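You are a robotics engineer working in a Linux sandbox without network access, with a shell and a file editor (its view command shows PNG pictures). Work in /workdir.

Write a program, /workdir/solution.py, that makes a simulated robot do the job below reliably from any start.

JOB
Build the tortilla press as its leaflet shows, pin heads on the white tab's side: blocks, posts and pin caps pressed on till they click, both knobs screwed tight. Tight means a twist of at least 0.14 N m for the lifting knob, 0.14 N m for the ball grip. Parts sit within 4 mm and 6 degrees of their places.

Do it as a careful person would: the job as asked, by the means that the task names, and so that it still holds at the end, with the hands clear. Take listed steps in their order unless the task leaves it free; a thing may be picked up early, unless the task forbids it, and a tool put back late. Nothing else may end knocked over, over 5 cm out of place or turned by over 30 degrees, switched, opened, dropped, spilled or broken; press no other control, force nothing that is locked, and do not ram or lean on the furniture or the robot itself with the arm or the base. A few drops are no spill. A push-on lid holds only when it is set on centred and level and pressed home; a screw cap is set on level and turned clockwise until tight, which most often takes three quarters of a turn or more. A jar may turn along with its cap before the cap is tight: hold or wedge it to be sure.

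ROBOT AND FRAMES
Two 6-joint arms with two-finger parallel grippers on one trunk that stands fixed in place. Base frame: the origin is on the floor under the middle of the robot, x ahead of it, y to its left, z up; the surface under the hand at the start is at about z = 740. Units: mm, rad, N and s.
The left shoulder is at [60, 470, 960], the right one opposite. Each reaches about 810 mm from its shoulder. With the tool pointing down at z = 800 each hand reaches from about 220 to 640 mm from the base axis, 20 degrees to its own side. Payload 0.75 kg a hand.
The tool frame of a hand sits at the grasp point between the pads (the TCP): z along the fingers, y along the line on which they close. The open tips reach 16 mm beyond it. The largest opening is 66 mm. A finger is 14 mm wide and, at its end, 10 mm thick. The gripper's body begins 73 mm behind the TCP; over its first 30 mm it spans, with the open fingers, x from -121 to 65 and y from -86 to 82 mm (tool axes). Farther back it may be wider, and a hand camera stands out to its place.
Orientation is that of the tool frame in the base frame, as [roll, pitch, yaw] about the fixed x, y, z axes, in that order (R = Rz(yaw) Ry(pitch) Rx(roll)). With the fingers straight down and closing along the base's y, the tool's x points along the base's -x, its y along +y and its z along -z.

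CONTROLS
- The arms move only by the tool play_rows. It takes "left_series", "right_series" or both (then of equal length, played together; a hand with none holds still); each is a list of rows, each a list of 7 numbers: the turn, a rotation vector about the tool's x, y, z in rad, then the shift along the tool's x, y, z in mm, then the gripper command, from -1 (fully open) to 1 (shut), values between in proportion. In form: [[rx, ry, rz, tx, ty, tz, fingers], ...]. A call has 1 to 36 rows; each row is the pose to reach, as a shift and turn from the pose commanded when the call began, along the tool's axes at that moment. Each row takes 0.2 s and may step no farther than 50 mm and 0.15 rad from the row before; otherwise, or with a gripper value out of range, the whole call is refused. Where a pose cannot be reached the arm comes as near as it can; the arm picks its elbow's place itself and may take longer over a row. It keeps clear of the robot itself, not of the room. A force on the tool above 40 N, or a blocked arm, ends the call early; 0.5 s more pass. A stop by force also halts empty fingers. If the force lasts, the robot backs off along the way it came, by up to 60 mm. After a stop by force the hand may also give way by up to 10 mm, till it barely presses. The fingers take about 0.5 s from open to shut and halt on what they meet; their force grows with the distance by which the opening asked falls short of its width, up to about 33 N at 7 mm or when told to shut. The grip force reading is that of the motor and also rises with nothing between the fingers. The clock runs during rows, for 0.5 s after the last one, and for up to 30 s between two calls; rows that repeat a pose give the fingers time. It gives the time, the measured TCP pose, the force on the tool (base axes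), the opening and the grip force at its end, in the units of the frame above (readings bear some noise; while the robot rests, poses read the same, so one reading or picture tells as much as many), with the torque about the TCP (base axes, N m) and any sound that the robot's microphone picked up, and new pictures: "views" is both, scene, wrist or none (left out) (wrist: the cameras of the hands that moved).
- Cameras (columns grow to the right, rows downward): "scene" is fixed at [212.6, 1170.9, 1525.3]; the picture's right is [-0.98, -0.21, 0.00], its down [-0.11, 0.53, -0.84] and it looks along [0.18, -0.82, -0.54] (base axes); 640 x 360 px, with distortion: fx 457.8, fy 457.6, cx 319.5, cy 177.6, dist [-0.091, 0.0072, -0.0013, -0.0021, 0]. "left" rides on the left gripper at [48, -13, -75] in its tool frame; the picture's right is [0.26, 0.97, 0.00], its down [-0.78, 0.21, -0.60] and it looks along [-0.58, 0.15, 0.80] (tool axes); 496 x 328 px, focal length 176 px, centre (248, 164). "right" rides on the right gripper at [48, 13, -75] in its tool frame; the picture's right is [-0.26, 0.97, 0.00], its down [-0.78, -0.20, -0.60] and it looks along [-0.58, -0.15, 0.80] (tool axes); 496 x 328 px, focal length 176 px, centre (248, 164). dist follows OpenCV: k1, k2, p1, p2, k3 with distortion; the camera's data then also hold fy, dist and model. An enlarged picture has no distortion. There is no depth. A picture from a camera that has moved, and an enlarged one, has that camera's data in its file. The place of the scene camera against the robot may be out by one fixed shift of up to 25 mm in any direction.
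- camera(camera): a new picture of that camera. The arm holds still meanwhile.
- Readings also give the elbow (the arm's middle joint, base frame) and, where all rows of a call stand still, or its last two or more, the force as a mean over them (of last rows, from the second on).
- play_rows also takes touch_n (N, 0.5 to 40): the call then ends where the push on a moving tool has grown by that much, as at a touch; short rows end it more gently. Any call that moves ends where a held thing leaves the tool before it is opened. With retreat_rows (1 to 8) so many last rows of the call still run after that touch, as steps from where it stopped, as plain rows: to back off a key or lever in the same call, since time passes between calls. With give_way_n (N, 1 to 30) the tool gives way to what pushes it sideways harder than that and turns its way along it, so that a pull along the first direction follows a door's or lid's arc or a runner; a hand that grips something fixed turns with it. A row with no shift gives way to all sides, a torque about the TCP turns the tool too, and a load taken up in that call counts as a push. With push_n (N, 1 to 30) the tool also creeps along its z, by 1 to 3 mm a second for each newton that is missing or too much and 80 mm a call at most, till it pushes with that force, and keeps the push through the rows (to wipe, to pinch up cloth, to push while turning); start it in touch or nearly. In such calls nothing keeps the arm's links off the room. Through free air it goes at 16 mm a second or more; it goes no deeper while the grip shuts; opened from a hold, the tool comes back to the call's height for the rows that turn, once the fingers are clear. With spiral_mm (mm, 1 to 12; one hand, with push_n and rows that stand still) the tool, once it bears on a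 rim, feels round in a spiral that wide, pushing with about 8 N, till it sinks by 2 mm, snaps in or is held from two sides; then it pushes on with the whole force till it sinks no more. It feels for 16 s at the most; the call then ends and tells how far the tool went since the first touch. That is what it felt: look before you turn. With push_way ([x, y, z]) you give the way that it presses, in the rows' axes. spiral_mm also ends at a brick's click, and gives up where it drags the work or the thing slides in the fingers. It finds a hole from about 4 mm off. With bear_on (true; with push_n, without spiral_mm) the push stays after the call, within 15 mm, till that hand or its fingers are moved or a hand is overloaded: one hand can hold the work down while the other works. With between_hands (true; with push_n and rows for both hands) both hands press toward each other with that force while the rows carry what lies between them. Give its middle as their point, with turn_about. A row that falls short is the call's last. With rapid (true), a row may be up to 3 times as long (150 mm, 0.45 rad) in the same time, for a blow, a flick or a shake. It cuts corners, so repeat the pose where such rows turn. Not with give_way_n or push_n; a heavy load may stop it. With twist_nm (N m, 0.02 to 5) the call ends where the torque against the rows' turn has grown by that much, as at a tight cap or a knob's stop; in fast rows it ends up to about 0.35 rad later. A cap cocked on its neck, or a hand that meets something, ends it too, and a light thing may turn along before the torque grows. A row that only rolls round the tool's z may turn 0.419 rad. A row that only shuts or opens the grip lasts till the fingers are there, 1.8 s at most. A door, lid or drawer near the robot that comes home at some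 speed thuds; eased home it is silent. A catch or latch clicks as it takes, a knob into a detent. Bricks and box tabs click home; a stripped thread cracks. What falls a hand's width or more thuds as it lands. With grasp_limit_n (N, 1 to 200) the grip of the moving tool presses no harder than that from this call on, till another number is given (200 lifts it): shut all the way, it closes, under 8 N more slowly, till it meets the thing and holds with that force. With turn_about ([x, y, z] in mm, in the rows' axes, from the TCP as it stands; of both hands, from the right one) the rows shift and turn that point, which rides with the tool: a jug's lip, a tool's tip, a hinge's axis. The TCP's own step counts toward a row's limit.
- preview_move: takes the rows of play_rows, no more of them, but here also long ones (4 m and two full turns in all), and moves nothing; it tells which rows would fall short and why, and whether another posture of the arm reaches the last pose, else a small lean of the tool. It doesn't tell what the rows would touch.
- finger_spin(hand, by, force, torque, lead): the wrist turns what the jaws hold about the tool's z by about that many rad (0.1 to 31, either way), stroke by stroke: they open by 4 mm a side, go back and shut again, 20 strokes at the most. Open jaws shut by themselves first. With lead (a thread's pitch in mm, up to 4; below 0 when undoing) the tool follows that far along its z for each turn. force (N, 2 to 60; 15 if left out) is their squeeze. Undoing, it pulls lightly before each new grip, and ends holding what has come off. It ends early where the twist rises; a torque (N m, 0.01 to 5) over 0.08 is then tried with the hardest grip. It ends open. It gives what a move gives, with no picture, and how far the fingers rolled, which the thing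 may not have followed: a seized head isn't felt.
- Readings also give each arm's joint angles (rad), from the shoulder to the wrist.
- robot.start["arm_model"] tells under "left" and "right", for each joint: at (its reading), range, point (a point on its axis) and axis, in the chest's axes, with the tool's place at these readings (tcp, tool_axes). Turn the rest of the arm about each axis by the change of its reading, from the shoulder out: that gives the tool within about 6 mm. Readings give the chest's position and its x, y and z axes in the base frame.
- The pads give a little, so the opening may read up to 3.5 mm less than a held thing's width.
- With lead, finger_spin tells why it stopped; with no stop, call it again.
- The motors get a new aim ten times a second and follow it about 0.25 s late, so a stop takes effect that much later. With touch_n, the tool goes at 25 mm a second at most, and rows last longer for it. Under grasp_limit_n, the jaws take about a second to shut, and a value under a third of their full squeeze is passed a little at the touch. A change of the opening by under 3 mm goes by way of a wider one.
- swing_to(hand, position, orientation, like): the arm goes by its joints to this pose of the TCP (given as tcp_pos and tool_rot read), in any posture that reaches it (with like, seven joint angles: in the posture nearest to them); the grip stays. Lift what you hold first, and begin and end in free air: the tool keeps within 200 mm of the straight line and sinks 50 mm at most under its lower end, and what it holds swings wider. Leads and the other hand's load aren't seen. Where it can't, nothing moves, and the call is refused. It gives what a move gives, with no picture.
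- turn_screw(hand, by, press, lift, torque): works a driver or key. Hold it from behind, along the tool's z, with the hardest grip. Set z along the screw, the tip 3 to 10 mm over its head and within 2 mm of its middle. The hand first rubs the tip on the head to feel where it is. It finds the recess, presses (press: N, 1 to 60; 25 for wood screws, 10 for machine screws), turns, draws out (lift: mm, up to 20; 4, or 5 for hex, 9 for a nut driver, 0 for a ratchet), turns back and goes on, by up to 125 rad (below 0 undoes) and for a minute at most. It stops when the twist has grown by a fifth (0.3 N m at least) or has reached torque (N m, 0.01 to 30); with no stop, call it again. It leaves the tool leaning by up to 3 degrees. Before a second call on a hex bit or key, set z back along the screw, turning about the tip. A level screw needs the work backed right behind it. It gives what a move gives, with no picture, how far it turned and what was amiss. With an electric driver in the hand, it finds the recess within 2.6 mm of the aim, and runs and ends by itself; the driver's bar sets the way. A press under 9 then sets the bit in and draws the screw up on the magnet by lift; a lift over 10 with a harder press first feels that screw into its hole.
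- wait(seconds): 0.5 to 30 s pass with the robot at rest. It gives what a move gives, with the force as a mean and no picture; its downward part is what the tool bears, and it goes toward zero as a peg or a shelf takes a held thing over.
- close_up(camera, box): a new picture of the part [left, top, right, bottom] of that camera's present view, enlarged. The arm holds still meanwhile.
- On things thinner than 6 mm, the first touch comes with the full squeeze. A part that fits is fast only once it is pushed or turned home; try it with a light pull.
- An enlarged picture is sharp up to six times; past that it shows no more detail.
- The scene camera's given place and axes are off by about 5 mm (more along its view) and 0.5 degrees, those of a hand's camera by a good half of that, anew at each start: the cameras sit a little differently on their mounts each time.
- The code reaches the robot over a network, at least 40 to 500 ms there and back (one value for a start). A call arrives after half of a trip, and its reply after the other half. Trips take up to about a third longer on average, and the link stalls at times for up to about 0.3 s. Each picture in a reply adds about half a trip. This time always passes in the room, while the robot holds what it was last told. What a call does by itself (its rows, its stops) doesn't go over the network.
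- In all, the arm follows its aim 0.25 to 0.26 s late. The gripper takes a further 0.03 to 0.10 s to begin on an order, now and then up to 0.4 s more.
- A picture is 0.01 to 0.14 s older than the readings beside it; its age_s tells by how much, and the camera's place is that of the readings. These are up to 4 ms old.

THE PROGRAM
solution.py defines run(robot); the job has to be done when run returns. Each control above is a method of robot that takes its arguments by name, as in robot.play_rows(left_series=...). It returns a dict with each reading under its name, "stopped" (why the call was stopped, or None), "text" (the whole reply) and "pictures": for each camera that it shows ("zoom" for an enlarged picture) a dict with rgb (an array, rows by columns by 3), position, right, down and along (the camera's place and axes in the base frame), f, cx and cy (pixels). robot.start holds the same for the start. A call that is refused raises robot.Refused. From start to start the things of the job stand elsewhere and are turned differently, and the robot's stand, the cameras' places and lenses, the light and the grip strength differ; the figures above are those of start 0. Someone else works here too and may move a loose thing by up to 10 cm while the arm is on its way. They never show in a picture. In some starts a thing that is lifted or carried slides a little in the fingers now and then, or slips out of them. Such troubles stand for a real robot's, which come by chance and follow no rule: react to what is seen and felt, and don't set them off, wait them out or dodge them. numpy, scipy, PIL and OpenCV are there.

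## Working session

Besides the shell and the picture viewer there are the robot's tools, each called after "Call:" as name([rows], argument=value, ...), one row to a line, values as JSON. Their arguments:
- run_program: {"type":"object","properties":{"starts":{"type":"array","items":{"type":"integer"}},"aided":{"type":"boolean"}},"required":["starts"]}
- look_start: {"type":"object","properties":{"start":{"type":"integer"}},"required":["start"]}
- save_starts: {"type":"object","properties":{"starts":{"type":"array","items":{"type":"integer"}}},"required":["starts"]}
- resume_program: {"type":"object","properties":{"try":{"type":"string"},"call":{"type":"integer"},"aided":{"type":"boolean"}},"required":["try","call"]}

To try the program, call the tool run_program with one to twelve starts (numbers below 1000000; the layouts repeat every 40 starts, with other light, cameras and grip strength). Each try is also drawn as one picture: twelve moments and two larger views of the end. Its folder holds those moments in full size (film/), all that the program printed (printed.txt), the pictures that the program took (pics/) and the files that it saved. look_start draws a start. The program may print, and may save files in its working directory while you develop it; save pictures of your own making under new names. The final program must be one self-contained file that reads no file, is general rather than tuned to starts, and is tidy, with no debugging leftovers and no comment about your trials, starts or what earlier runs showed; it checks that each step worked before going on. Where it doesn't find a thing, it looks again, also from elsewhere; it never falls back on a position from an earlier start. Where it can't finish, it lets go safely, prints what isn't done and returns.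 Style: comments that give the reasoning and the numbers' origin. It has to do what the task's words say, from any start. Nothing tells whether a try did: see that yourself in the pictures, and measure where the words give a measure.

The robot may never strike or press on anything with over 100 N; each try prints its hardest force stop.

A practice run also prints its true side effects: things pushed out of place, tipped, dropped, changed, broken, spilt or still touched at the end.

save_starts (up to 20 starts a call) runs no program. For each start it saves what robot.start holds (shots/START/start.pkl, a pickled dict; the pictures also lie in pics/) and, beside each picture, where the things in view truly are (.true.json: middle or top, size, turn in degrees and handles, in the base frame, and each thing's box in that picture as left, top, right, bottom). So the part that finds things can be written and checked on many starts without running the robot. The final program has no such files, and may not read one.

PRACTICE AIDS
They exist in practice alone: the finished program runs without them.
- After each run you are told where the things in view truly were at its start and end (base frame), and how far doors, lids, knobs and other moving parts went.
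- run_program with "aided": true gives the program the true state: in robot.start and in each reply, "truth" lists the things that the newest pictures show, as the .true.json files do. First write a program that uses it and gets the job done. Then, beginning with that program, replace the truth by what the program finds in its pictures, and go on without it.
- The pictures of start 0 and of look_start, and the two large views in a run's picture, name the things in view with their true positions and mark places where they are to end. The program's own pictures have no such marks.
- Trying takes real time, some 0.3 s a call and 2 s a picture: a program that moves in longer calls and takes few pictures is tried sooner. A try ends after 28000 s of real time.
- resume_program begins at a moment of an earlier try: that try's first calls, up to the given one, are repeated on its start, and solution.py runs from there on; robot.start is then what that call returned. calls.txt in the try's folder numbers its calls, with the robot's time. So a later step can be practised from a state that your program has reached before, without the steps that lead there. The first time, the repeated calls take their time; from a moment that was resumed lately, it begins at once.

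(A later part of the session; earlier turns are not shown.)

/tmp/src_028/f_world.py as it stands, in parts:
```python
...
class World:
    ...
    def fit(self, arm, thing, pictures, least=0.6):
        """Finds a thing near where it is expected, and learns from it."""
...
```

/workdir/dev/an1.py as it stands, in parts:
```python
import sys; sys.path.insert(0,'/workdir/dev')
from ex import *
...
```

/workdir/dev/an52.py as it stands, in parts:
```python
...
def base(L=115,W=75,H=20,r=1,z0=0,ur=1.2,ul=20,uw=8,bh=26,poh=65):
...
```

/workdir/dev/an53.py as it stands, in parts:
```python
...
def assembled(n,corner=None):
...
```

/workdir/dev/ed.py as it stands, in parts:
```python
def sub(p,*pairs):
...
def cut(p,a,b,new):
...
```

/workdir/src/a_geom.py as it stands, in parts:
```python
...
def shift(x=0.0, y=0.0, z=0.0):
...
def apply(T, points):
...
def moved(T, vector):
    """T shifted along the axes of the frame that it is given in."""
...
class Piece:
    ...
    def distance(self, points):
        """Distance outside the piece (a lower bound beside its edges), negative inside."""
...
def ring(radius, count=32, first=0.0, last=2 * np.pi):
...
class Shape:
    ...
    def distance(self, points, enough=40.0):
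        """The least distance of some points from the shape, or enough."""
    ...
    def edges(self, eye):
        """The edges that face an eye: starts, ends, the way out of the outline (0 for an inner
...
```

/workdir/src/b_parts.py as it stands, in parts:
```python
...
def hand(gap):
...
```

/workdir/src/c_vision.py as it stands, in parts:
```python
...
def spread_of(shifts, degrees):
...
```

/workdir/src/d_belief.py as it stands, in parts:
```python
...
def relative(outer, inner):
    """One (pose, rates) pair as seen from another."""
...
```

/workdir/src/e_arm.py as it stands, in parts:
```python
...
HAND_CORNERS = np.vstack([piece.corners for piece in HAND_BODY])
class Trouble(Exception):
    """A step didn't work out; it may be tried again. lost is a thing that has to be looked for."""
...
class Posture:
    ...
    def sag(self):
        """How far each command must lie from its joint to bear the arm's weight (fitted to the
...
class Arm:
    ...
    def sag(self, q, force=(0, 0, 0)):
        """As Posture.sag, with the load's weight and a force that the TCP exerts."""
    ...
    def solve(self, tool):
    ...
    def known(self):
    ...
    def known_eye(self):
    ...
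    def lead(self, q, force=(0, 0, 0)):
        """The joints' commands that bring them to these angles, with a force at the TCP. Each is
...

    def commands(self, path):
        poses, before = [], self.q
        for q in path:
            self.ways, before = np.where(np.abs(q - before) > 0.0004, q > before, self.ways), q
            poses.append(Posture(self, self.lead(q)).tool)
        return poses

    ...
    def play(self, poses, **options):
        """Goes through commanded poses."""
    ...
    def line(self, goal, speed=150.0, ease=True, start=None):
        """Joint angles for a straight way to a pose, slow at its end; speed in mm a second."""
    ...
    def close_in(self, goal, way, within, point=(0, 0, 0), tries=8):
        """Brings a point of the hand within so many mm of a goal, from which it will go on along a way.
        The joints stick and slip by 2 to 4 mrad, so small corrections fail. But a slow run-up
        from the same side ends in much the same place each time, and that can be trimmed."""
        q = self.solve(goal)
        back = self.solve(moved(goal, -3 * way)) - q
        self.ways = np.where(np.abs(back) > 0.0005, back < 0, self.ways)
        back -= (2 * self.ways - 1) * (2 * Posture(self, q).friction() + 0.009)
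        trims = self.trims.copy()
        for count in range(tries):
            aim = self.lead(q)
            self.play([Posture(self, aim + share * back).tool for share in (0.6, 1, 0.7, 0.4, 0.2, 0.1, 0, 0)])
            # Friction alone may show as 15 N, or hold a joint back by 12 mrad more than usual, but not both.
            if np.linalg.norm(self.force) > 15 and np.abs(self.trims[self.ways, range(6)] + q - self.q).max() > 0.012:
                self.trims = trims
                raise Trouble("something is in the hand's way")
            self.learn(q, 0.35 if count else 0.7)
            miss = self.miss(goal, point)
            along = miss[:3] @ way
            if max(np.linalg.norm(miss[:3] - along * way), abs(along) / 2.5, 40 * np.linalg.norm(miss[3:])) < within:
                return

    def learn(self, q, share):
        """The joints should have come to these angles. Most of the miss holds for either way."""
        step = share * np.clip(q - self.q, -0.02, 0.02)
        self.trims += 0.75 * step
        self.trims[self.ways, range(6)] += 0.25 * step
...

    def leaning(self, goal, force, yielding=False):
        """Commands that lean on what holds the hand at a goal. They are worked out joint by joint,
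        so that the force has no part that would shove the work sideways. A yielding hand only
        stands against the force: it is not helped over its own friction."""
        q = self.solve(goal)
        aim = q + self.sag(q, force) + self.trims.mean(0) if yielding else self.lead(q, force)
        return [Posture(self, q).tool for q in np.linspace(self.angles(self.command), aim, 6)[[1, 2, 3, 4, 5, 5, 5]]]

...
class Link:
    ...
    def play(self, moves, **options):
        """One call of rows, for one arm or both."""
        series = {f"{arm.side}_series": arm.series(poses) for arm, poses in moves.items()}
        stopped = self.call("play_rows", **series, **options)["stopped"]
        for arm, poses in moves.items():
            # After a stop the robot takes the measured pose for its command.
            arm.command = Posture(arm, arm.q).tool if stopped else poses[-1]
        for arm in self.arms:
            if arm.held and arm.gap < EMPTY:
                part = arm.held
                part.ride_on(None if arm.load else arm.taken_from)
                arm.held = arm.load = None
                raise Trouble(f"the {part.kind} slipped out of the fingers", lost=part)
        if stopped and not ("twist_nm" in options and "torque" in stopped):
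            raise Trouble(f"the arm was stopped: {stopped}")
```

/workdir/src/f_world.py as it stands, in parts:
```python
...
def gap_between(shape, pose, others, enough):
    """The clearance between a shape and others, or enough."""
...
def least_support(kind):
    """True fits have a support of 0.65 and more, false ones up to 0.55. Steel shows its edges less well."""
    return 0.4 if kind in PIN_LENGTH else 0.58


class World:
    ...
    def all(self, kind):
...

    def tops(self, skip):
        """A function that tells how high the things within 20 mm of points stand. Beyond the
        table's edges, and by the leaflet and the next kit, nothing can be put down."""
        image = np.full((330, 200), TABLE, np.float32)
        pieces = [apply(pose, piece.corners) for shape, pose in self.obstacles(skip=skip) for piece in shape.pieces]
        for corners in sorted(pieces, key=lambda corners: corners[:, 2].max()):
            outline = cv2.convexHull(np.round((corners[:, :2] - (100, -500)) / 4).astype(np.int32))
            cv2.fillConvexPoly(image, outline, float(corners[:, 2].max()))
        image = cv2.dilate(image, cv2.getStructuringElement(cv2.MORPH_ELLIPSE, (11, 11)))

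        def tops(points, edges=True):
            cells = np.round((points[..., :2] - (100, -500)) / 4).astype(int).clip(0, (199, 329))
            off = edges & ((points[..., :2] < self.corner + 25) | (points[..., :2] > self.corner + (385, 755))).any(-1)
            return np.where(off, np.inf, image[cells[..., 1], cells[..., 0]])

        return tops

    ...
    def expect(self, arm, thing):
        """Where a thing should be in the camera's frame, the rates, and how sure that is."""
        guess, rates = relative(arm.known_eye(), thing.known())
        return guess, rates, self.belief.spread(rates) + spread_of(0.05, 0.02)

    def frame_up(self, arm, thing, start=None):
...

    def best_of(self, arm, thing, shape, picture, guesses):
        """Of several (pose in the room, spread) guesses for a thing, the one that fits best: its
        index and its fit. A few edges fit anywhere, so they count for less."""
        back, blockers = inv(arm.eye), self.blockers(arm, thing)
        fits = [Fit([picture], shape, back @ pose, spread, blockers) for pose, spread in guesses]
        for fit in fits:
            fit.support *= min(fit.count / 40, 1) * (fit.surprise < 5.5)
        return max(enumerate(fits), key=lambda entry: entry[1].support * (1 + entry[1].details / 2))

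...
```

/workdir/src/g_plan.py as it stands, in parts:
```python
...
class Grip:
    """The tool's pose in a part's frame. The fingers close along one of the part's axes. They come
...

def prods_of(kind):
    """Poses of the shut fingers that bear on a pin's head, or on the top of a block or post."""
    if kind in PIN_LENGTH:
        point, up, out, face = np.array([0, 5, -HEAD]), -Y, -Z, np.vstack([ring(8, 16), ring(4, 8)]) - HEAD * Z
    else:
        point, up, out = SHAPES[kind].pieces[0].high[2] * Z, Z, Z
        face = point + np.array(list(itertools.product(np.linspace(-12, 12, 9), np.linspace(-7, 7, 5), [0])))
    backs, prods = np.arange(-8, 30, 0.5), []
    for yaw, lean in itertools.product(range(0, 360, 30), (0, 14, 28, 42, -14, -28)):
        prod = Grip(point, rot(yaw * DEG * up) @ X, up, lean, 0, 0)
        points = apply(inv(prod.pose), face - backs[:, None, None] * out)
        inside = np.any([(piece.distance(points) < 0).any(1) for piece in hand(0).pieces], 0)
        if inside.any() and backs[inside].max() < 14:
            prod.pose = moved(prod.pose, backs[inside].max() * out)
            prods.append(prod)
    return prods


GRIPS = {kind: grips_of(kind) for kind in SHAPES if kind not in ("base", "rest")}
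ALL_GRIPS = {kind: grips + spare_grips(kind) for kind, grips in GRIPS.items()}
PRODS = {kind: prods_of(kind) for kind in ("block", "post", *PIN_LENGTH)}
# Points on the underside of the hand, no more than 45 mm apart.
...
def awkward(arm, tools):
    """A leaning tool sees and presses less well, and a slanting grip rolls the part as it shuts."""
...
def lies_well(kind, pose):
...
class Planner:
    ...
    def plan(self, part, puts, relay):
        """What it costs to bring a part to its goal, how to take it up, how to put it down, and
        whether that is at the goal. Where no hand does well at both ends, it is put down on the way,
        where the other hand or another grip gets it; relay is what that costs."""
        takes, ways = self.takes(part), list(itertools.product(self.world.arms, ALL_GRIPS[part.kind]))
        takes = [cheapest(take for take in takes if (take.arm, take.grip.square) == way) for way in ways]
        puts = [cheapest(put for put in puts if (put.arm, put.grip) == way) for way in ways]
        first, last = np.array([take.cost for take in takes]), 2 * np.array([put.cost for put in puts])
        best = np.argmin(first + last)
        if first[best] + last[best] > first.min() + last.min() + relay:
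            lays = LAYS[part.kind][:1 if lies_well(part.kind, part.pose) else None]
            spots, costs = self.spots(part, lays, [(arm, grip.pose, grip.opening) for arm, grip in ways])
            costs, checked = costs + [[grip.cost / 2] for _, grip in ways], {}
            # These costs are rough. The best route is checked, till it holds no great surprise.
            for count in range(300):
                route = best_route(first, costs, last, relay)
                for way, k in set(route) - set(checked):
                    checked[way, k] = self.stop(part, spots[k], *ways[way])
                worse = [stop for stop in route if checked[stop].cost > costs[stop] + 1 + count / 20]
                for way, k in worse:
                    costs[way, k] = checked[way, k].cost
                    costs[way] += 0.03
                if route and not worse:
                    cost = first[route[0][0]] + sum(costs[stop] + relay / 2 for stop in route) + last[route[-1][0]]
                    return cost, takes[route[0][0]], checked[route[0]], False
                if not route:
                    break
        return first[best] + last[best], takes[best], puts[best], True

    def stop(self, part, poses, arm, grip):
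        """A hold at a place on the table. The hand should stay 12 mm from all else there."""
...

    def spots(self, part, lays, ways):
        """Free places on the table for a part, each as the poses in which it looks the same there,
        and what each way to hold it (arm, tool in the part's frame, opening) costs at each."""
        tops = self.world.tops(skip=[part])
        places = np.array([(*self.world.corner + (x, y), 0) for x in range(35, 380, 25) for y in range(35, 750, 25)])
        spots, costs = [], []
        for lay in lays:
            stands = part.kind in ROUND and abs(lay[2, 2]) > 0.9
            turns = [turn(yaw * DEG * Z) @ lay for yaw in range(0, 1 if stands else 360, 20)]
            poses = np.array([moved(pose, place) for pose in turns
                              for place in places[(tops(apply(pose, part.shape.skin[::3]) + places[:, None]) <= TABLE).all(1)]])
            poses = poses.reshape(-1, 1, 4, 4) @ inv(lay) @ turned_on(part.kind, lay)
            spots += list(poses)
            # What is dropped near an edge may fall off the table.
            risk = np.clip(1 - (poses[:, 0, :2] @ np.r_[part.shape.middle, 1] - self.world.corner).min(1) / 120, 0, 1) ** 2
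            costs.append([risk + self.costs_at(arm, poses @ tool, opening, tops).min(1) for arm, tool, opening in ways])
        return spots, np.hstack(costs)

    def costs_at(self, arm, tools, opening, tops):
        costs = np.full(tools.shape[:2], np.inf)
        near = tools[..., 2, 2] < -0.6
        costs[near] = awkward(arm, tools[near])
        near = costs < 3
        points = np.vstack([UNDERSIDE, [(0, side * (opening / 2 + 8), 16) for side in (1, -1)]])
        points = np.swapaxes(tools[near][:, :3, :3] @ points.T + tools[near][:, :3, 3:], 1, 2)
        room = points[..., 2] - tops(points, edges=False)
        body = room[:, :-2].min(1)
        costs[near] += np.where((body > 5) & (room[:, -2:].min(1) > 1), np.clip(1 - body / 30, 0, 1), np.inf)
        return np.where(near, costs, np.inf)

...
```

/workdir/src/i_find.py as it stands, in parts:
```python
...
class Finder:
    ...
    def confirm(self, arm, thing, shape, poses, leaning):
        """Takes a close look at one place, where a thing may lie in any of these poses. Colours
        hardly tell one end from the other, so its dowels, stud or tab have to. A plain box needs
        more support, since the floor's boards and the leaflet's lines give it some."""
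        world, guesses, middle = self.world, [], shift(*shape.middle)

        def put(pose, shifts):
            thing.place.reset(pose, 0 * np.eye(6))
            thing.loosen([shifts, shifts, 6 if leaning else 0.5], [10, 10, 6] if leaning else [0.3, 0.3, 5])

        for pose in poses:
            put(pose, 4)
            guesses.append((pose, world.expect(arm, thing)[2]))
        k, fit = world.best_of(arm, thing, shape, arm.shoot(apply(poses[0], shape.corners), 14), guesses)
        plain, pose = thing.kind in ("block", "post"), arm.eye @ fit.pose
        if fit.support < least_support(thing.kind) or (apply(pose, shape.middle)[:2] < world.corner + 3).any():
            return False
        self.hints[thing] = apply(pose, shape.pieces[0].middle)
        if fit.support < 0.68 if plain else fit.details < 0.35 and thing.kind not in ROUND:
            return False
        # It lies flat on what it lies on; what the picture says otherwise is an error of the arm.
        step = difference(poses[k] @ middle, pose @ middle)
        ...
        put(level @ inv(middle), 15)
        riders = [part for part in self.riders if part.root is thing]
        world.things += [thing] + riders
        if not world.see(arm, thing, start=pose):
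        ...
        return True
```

View /tmp/m.png

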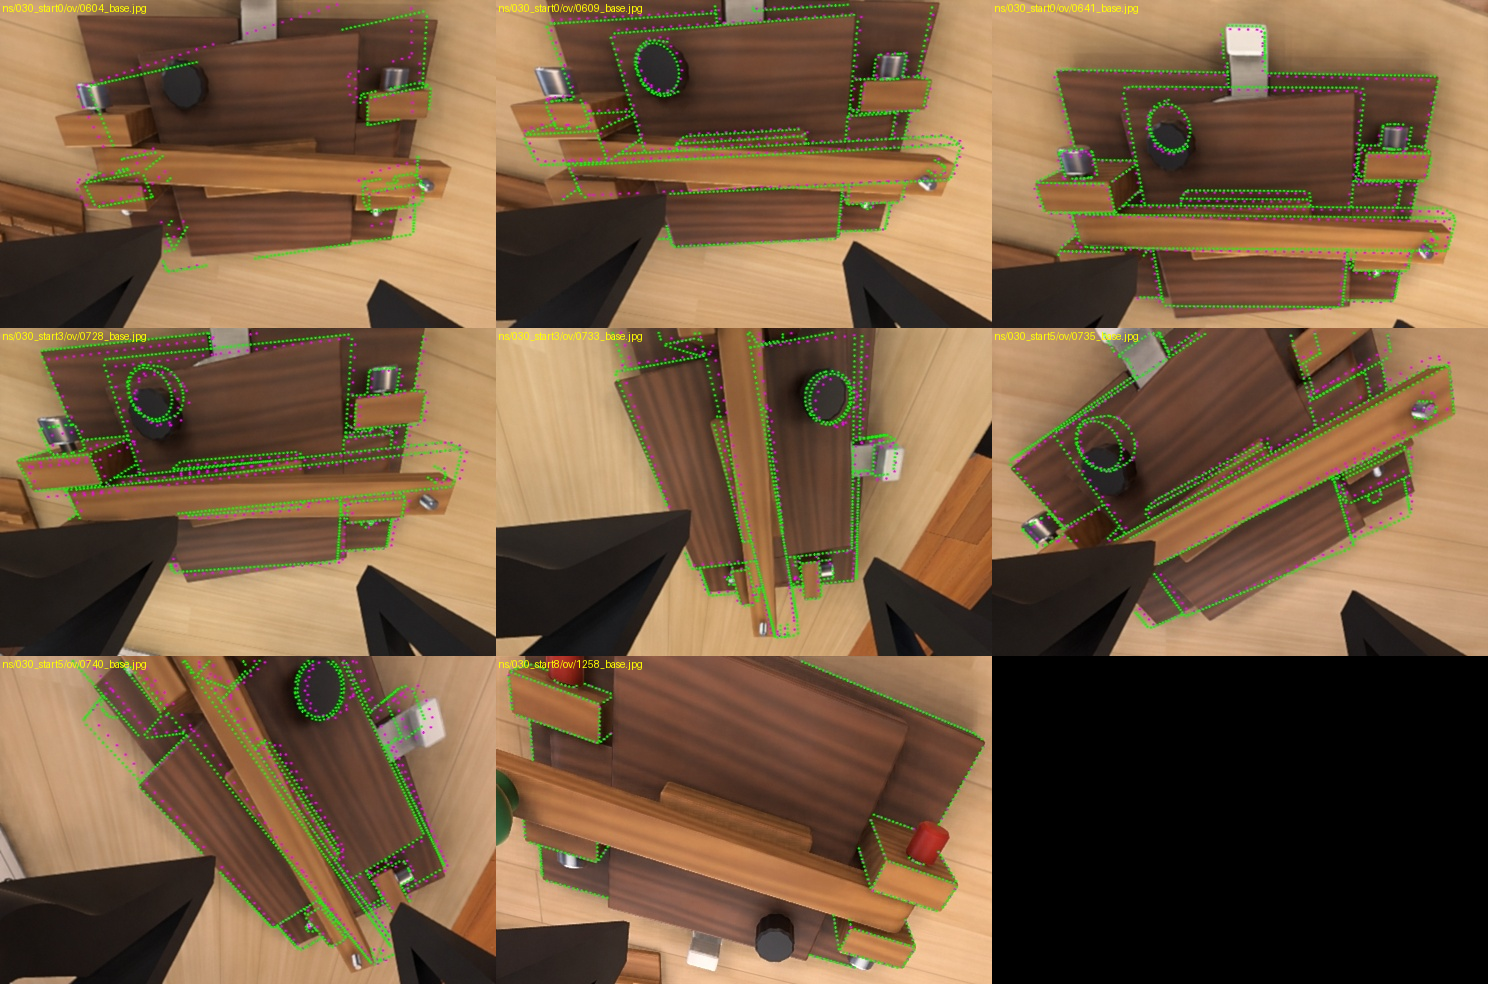

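```bash
cd /workdir; cp -r src /tmp/src_030; cat > /tmp/e1.py <<'E'
import sys; sys.path.insert(0,'/workdir/dev')
from ed import *
sub('src/e_arm.py',
'''            # After a stop the robot takes the measured pose for its command.
            arm.command = Posture(arm, arm.q).tool if stopped else poses[-1]
''','''            # After a stop the robot holds the arm where it is, so the command lies above it by the sag.
            arm.command = Posture(arm, arm.q + Posture(arm, arm.q).sag()).tool if stopped else poses[-1]
''',
'''        trims = self.trims.copy()
        for count in range(tries):
''','''        trims, before = self.trims.copy(), np.inf
        for count in range(tries):
''',
'''            # Friction alone may show as 15 N, or hold a joint back by 12 mrad more than usual, but not both.
            if np.linalg.norm(self.force) > 15 and np.abs(self.trims[self.ways, range(6)] + q - self.q).max() > 0.012:
                self.trims = trims
                raise Trouble("something is in the hand's way")
            self.learn(q, 0.35 if count else 0.7)
            miss = self.miss(goal, point)
            along = miss[:3] @ way
''','''            miss = self.miss(goal, point)
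            along, far = miss[:3] @ way, np.linalg.norm(miss[:3])
            # Friction alone shows as up to 20 N, and a miss that is its doing shrinks when it is trimmed.
            if np.linalg.norm(self.force) > 27 or count > 1 and far > max(5, 0.8 * before):
                self.trims = trims
                raise Trouble("something is in the hand's way")
            self.learn(q, 0.35 if count else 0.7)
            before = far
''',
'''    def leaning(self''','''    def creep(self, goal, way, point=(0, 0, 0)):
        """Inches along a way to a goal that is a few mm off. The aim begins short of it, and moves on
        till the readings show that a point of the hand is there."""
        step = self.solve(moved(goal, 3 * way)) - self.q
        self.ways = np.where(np.abs(step) > 0.002, step > 0, self.ways)
        for ahead in np.arange(-1.2, 3, 0.8):
            if self.miss(goal, point)[:3] @ way < 0.6:
                return
            path = self.line(moved(goal, ahead * way), 15)
            self.play([Posture(self, self.lead(q)).tool for q in path + path[-1:]])

    def leaning(self''',
'''    def commands(self, path):
        poses, before = [], self.q
        for q in path:
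            self.ways, before = np.where(np.abs(q - before) > 0.0004, q > before, self.ways), q
            poses.append(Posture(self, self.lead(q)).tool)
''','''    def commands(self, path, forces=itertools.repeat((0, 0, 0))):
        poses, before = [], self.q
        for q, force in zip(path, forces):
            self.ways, before = np.where(np.abs(q - before) > 0.0004, q > before, self.ways), q
            poses.append(Posture(self, self.lead(q, force)).tool)
''')
sub('src/f_world.py',
'return 0.4 if kind in PIN_LENGTH else 0.58','return 0.35 if kind in PIN_LENGTH else 0.58',
'''    def tops(self, skip):
        """A function that tells how high the things within 20 mm of points stand. Beyond the
''','''    def tops(self, skip, margin):
        """A function that tells how high the things within a margin of points stand. Beyond the
''',
'cv2.MORPH_ELLIPSE, (11, 11))','cv2.MORPH_ELLIPSE, (margin // 2 + 1,) * 2)',
'< self.corner + 25) |','< self.corner + margin + 5) |',
'''        """Where a thing should be in the camera's frame, the rates, and how sure that is."""
        guess, rates = relative(arm.known_eye(), thing.known())
        return guess, rates, self.belief.spread(rates) + spread_of(0.05, 0.02)
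''','''        """Where a thing should show in the camera's frame, the rates, and how sure that is. Its edges
        show within 0.15 mm of where they are, or 0.5 mm on steel, and its distance within 0.6 %."""
        guess, rates = relative(arm.known_eye(), thing.known())
        blur, sight = 0.5 if thing.kind in PIN_LENGTH else 0.15, np.r_[inv(guess)[:3, 3] - thing.shape.middle, 0, 0, 0]
        own = spread_of(blur / 2, blur / thing.shape.reach / DEG) + 0.006 ** 2 * np.outer(sight, sight)
        return guess, rates, self.belief.spread(rates) + own
''',
'''    def best_of(self, arm, thing, shape, picture, guesses):
        """Of several (pose in the room, spread) guesses for a thing, the one that fits best: its
        index and its fit. A few edges fit anywhere, so they count for less."""
        back, blockers = inv(arm.eye), self.blockers(arm, thing)
        fits = [Fit([picture], shape, back @ pose, spread, blockers) for pose, spread in guesses]
''','''    def best_of(self, arm, thing, shape, picture, guesses, riders=()):
        """Of several (pose in the room, spread) guesses for a thing, the one that fits best: its
        index and its fit. A few edges fit anywhere, so they count for less. Riders only hide it."""
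        back, blockers = inv(arm.eye), self.blockers(arm, thing)
        fits = [Fit([picture], shape, back @ pose, spread,
                    blockers + [(part.shape, back @ pose @ inv(thing.pose) @ part.pose) for part in riders])
                for pose, spread in guesses]
''')
sub('src/i_find.py',
'''        world, guesses, middle = self.world, [], shift(*shape.middle)
''','''        # Plate and lever may lie askew on the base, so the base is told by its own edges.
        riders = [part for part in self.riders if part.root is thing]
        shape, hiding = (thing.shape, riders) if thing is self.base else (shape, [])
        world, guesses, middle = self.world, [], shift(*shape.middle)
''',
'14), guesses)','14), guesses, hiding)',
'''        riders = [part for part in self.riders if part.root is thing]
        world.things +=''','''        world.things +=''')

# planner
cut('src/g_plan.py','def prods_of(kind):','GRIPS = {kind','''def prods_at(point, up, out, face):
    """Poses of the shut fingers that bear on a face, given by points, and reach down to a point of it."""
    backs, prods = np.arange(-8, 30, 0.5), []
    for yaw, lean in itertools.product(range(0, 360, 30), (0, 14, 28, 42, -14, -28)):
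        prod = Grip(point, rot(yaw * DEG * up) @ X, up, lean, 0, 0)
        points = apply(inv(prod.pose), face - backs[:, None, None] * out)
        inside = np.any([(piece.distance(points) < 0).any(1) for piece in hand(0).pieces], 0)
        if inside.any() and backs[inside].max() < 14:
            prod.pose = moved(prod.pose, backs[inside].max() * out)
            prods.append(prod)
    return prods


def prods_of(kind):
    """The prods on a pin's head, on the top of a block or post, and on the base's two end faces."""
    def grid(x, y, z):
        return np.array(list(itertools.product(x, y, z)))

    if kind in PIN_LENGTH:
        return prods_at(np.array([0, 5, -HEAD]), -Y, -Z, np.vstack([ring(8, 16), ring(4, 8)]) - HEAD * Z)
    if kind == "base":
        return [prod for end in (-1, 1) for y in (-45, 0, 45)
                for prod in prods_at(np.array([115 * end, y, 6]), Z, end * X, grid([115 * end], y + np.arange(-24, 25, 3), range(2, 21, 3)))]
    top = SHAPES[kind].pieces[0].high[2]
    return prods_at(top * Z, Z, Z, grid(np.linspace(-12, 12, 9), np.linspace(-7, 7, 5), [top]))


''')
sub('src/g_plan.py',
'for kind in ("block", "post", *PIN_LENGTH)}','for kind in ("base", "block", "post", *PIN_LENGTH)}',
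'''        if first[best] + last[best] > first.min() + last.min() + relay:
            lays = LAYS[part.kind][:1 if lies_well(part.kind, part.pose) else None]
            spots, costs = self.spots(part, lays, [(arm, grip.pose, grip.opening) for arm, grip in ways])
''','''        for margin in (20, 8) if first[best] + last[best] > first.min() + last.min() + relay else ():
            lays = LAYS[part.kind][:1 if lies_well(part.kind, part.pose) else None]
            spots, costs = self.spots(part, lays, [(arm, grip.pose, grip.opening) for arm, grip in ways], margin)
''',
'''                if not route:
                    break
''','''                if not route:
                    break
            if np.isfinite(first[best] + last[best]):
                break
''',
'''    def spots(self, part, lays, ways):
        """Free places on the table for a part, each as the poses in which it looks the same there,
        and what each way to hold it (arm, tool in the part's frame, opening) costs at each."""
        tops = self.world.tops(skip=[part])
''','''    def spots(self, part, lays, ways, margin=20):
        """Free places on the table for a part, each as the poses in which it looks the same there,
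        and what each way to hold it (arm, tool in the part's frame, opening) costs at each."""
        tops, wide = self.world.tops([part], margin), self.world.tops([part], 20)
''',
'360, 20)]\n            poses = np.array','360, 18)]\n            poses = np.array',
'poses @ tool, opening, tops).min(1)','poses @ tool, opening, tops, wide).min(1)',
'def costs_at(self, arm, tools, opening, tops):','def costs_at(self, arm, tools, opening, tops, wide):',
'''        room = points[..., 2] - tops(points, edges=False)
        body = room[:, :-2].min(1)
        costs[near] += np.where((body > 5) & (room[:, -2:].min(1) > 1), np.clip(1 - body / 30, 0, 1), np.inf)
''','''        body = (points[:, :-2, 2] - wide(points[:, :-2], edges=False)).min(1)
        tips = (points[:, -2:, 2] - tops(points[:, -2:], edges=False)).min(1)
        costs[near] += np.where((body > 5) & (tips > 1), np.clip(1 - body / 30, 0, 1), np.inf)
''')
E
python3 /tmp/e1.py; cat > /tmp/d.py <<'E'
import sys; sys.path.insert(0,'/workdir/dev')
from an53 import *
J=assembled(0); base=J.base
press=[(SHAPES[k],s) for k,s in UPRIGHT_SEATS]+[(t.shape,inv(base.pose)@t.pose) for t in J.world.things if t.root is base and t is not base]
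t=time.time(); ok=[]
for p in PRODS['base']:
    end=np.sign(p.pose[0,3])
    if all(gap_between(hand(0),T,press,7)>=7 for T in (p.pose,moved(p.pose,(12*end,0,30)))) and apply(p.pose,HAND_CORNERS)[:,2].min()>8: ok.append(p)
print(len(PRODS['base']),len(ok),time.time()-t,collections.Counter((np.sign(p.pose[0,3]),int(np.round(p.pose[1,3]/45))) for p in ok))
T=np.array([p.pose for p in ok])
for n in range(20):
    J=assembled(n); B=J.base.pose; out=[]
    for arm in J.world.arms:
        mine=(T[:,0,3]*B[1,0]*arm.sign>0); c=np.where(mine,awkward(arm,B@T),np.inf); k=np.argmin(c); out+=[arm.side,c[k].round(1),np.isfinite(c).sum(),T[k,:3,3].round(),(B@T[k])[:3,2].round(2)]
    print(n,B[:2,3].round(),*out)
E
python3 /tmp/d.py
```

```text
336 32 0.2245006561279297 Counter({(np.float64(1.0), 1): 15, (np.float64(1.0), -1): 12, (np.float64(-1.0), 0): 3, (np.float64(-1.0), -1): 1, (np.float64(-1.0), 1): 1})
0 [390. 134.] left 0.2 4 [-130.   47.   23.] [-0.26 -0.39 -0.88] right 0.2 16 [125. -50.  23.] [ 0.47 -0.03 -0.88]
1 [401. 105.] left 0.2 4 [-130.   47.   23.] [-0.24 -0.4  -0.88] right 0.2 18 [125. -50.  23.] [ 0.47 -0.01 -0.88]
2 [405.  98.] left 0.2 4 [-130.   47.   23.] [-0.24 -0.4  -0.88] right 0.2 18 [125. -50.  23.] [ 0.47 -0.01 -0.88]
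3 [406. 100.] left 0.2 4 [-130.   47.   23.] [-0.24 -0.4  -0.88] right 0.2 18 [125. -50.  23.] [ 0.47 -0.01 -0.88]
4 [428. 129.] left 0.2 23 [129. -49.  23.] [-0.39 -0.26 -0.88] right 0.5 3 [-130.   47.   23.] [ 0.21  0.42 -0.88]
5 [395. 115.] left 0.2 4 [-130.   47.   23.] [-0.23 -0.41 -0.88] right 0.2 15 [125. -50.  23.] [ 0.47 -0.   -0.88]
6 [378. 107.] left 0.2 4 [-130.   47.   23.] [-0.23 -0.41 -0.88] right 0.2 19 [125. -50.  23.] [ 0.47 -0.   -0.88]
7 [418. 113.] left 0.2 4 [-130.   47.   23.] [-0.25 -0.4  -0.88] right 0.2 16 [125. -50.  23.] [ 0.47 -0.02 -0.88]
8 [357. 122.] left 0.2 18 [129. -49.  23.] [-0.41 -0.23 -0.88] right 0.2 4 [-130.  -47.   23.] [-0.23  0.41 -0.88]
9 [427. 119.] left 0.2 4 [-130.   47.   23.] [-0.23 -0.41 -0.88] right 0.2 18 [128. -45.  23.] [-0.01  0.47 -0.88]
10 [451. 108.] left 0.2 5 [-130.   47.   23.] [-0.25 -0.4  -0.88] right 0.2 18 [128. -45.  23.] [ 0.02  0.47 -0.88]
11 [354.  96.] left 0.2 4 [-130.   47.   23.] [-0.26 -0.39 -0.88] right 0.1 18 [128.  47.  23.] [-0.2   0.14 -0.97]
12 [352.  48.] left 0.2 3 [-130.   47.   23.] [-0.25 -0.4  -0.88] right 0.1 19 [128.  47.  23.] [-0.21  0.13 -0.97]
13 [379. 157.] left 0.2 5 [-130.   47.   23.] [-0.31 -0.35 -0.88] right 0.2 19 [125. -50.  23.] [ 0.46 -0.09 -0.88]
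14 [353. 224.] left 0.2 3 [-130.   47.   23.] [-0.2  -0.43 -0.88] right 0.2 13 [128. -45.  23.] [-0.04  0.47 -0.88]
15 [352. 147.] left 0.2 3 [-130.   47.   23.] [-0.2  -0.43 -0.88] right 0.2 15 [125. -50.  23.] [ 0.47  0.04 -0.88]
16 [395. 215.] left 0.2 5 [-130.   47.   23.] [-0.23 -0.41 -0.88] right 0.2 13 [128. -45.  23.] [ 0.    0.47 -0.88]
17 [372. 122.] left 0.2 4 [-130.   47.   23.] [-0.24 -0.4  -0.88] right 0.2 17 [125. -50.  23.] [ 0.47 -0.01 -0.88]
18 [421. 276.] left 0.2 5 [-130.   47.   23.] [-0.23 -0.41 -0.88] right 0.8 4 [129. -45.  23.] [ 0.    0.67 -0.74]
19 [435. 104.] left 0.2 5 [-130.   47.   23.] [-0.27 -0.38 -0.88] right 0.2 16 [125. -50.  23.] [ 0.47 -0.04 -0.88]
```

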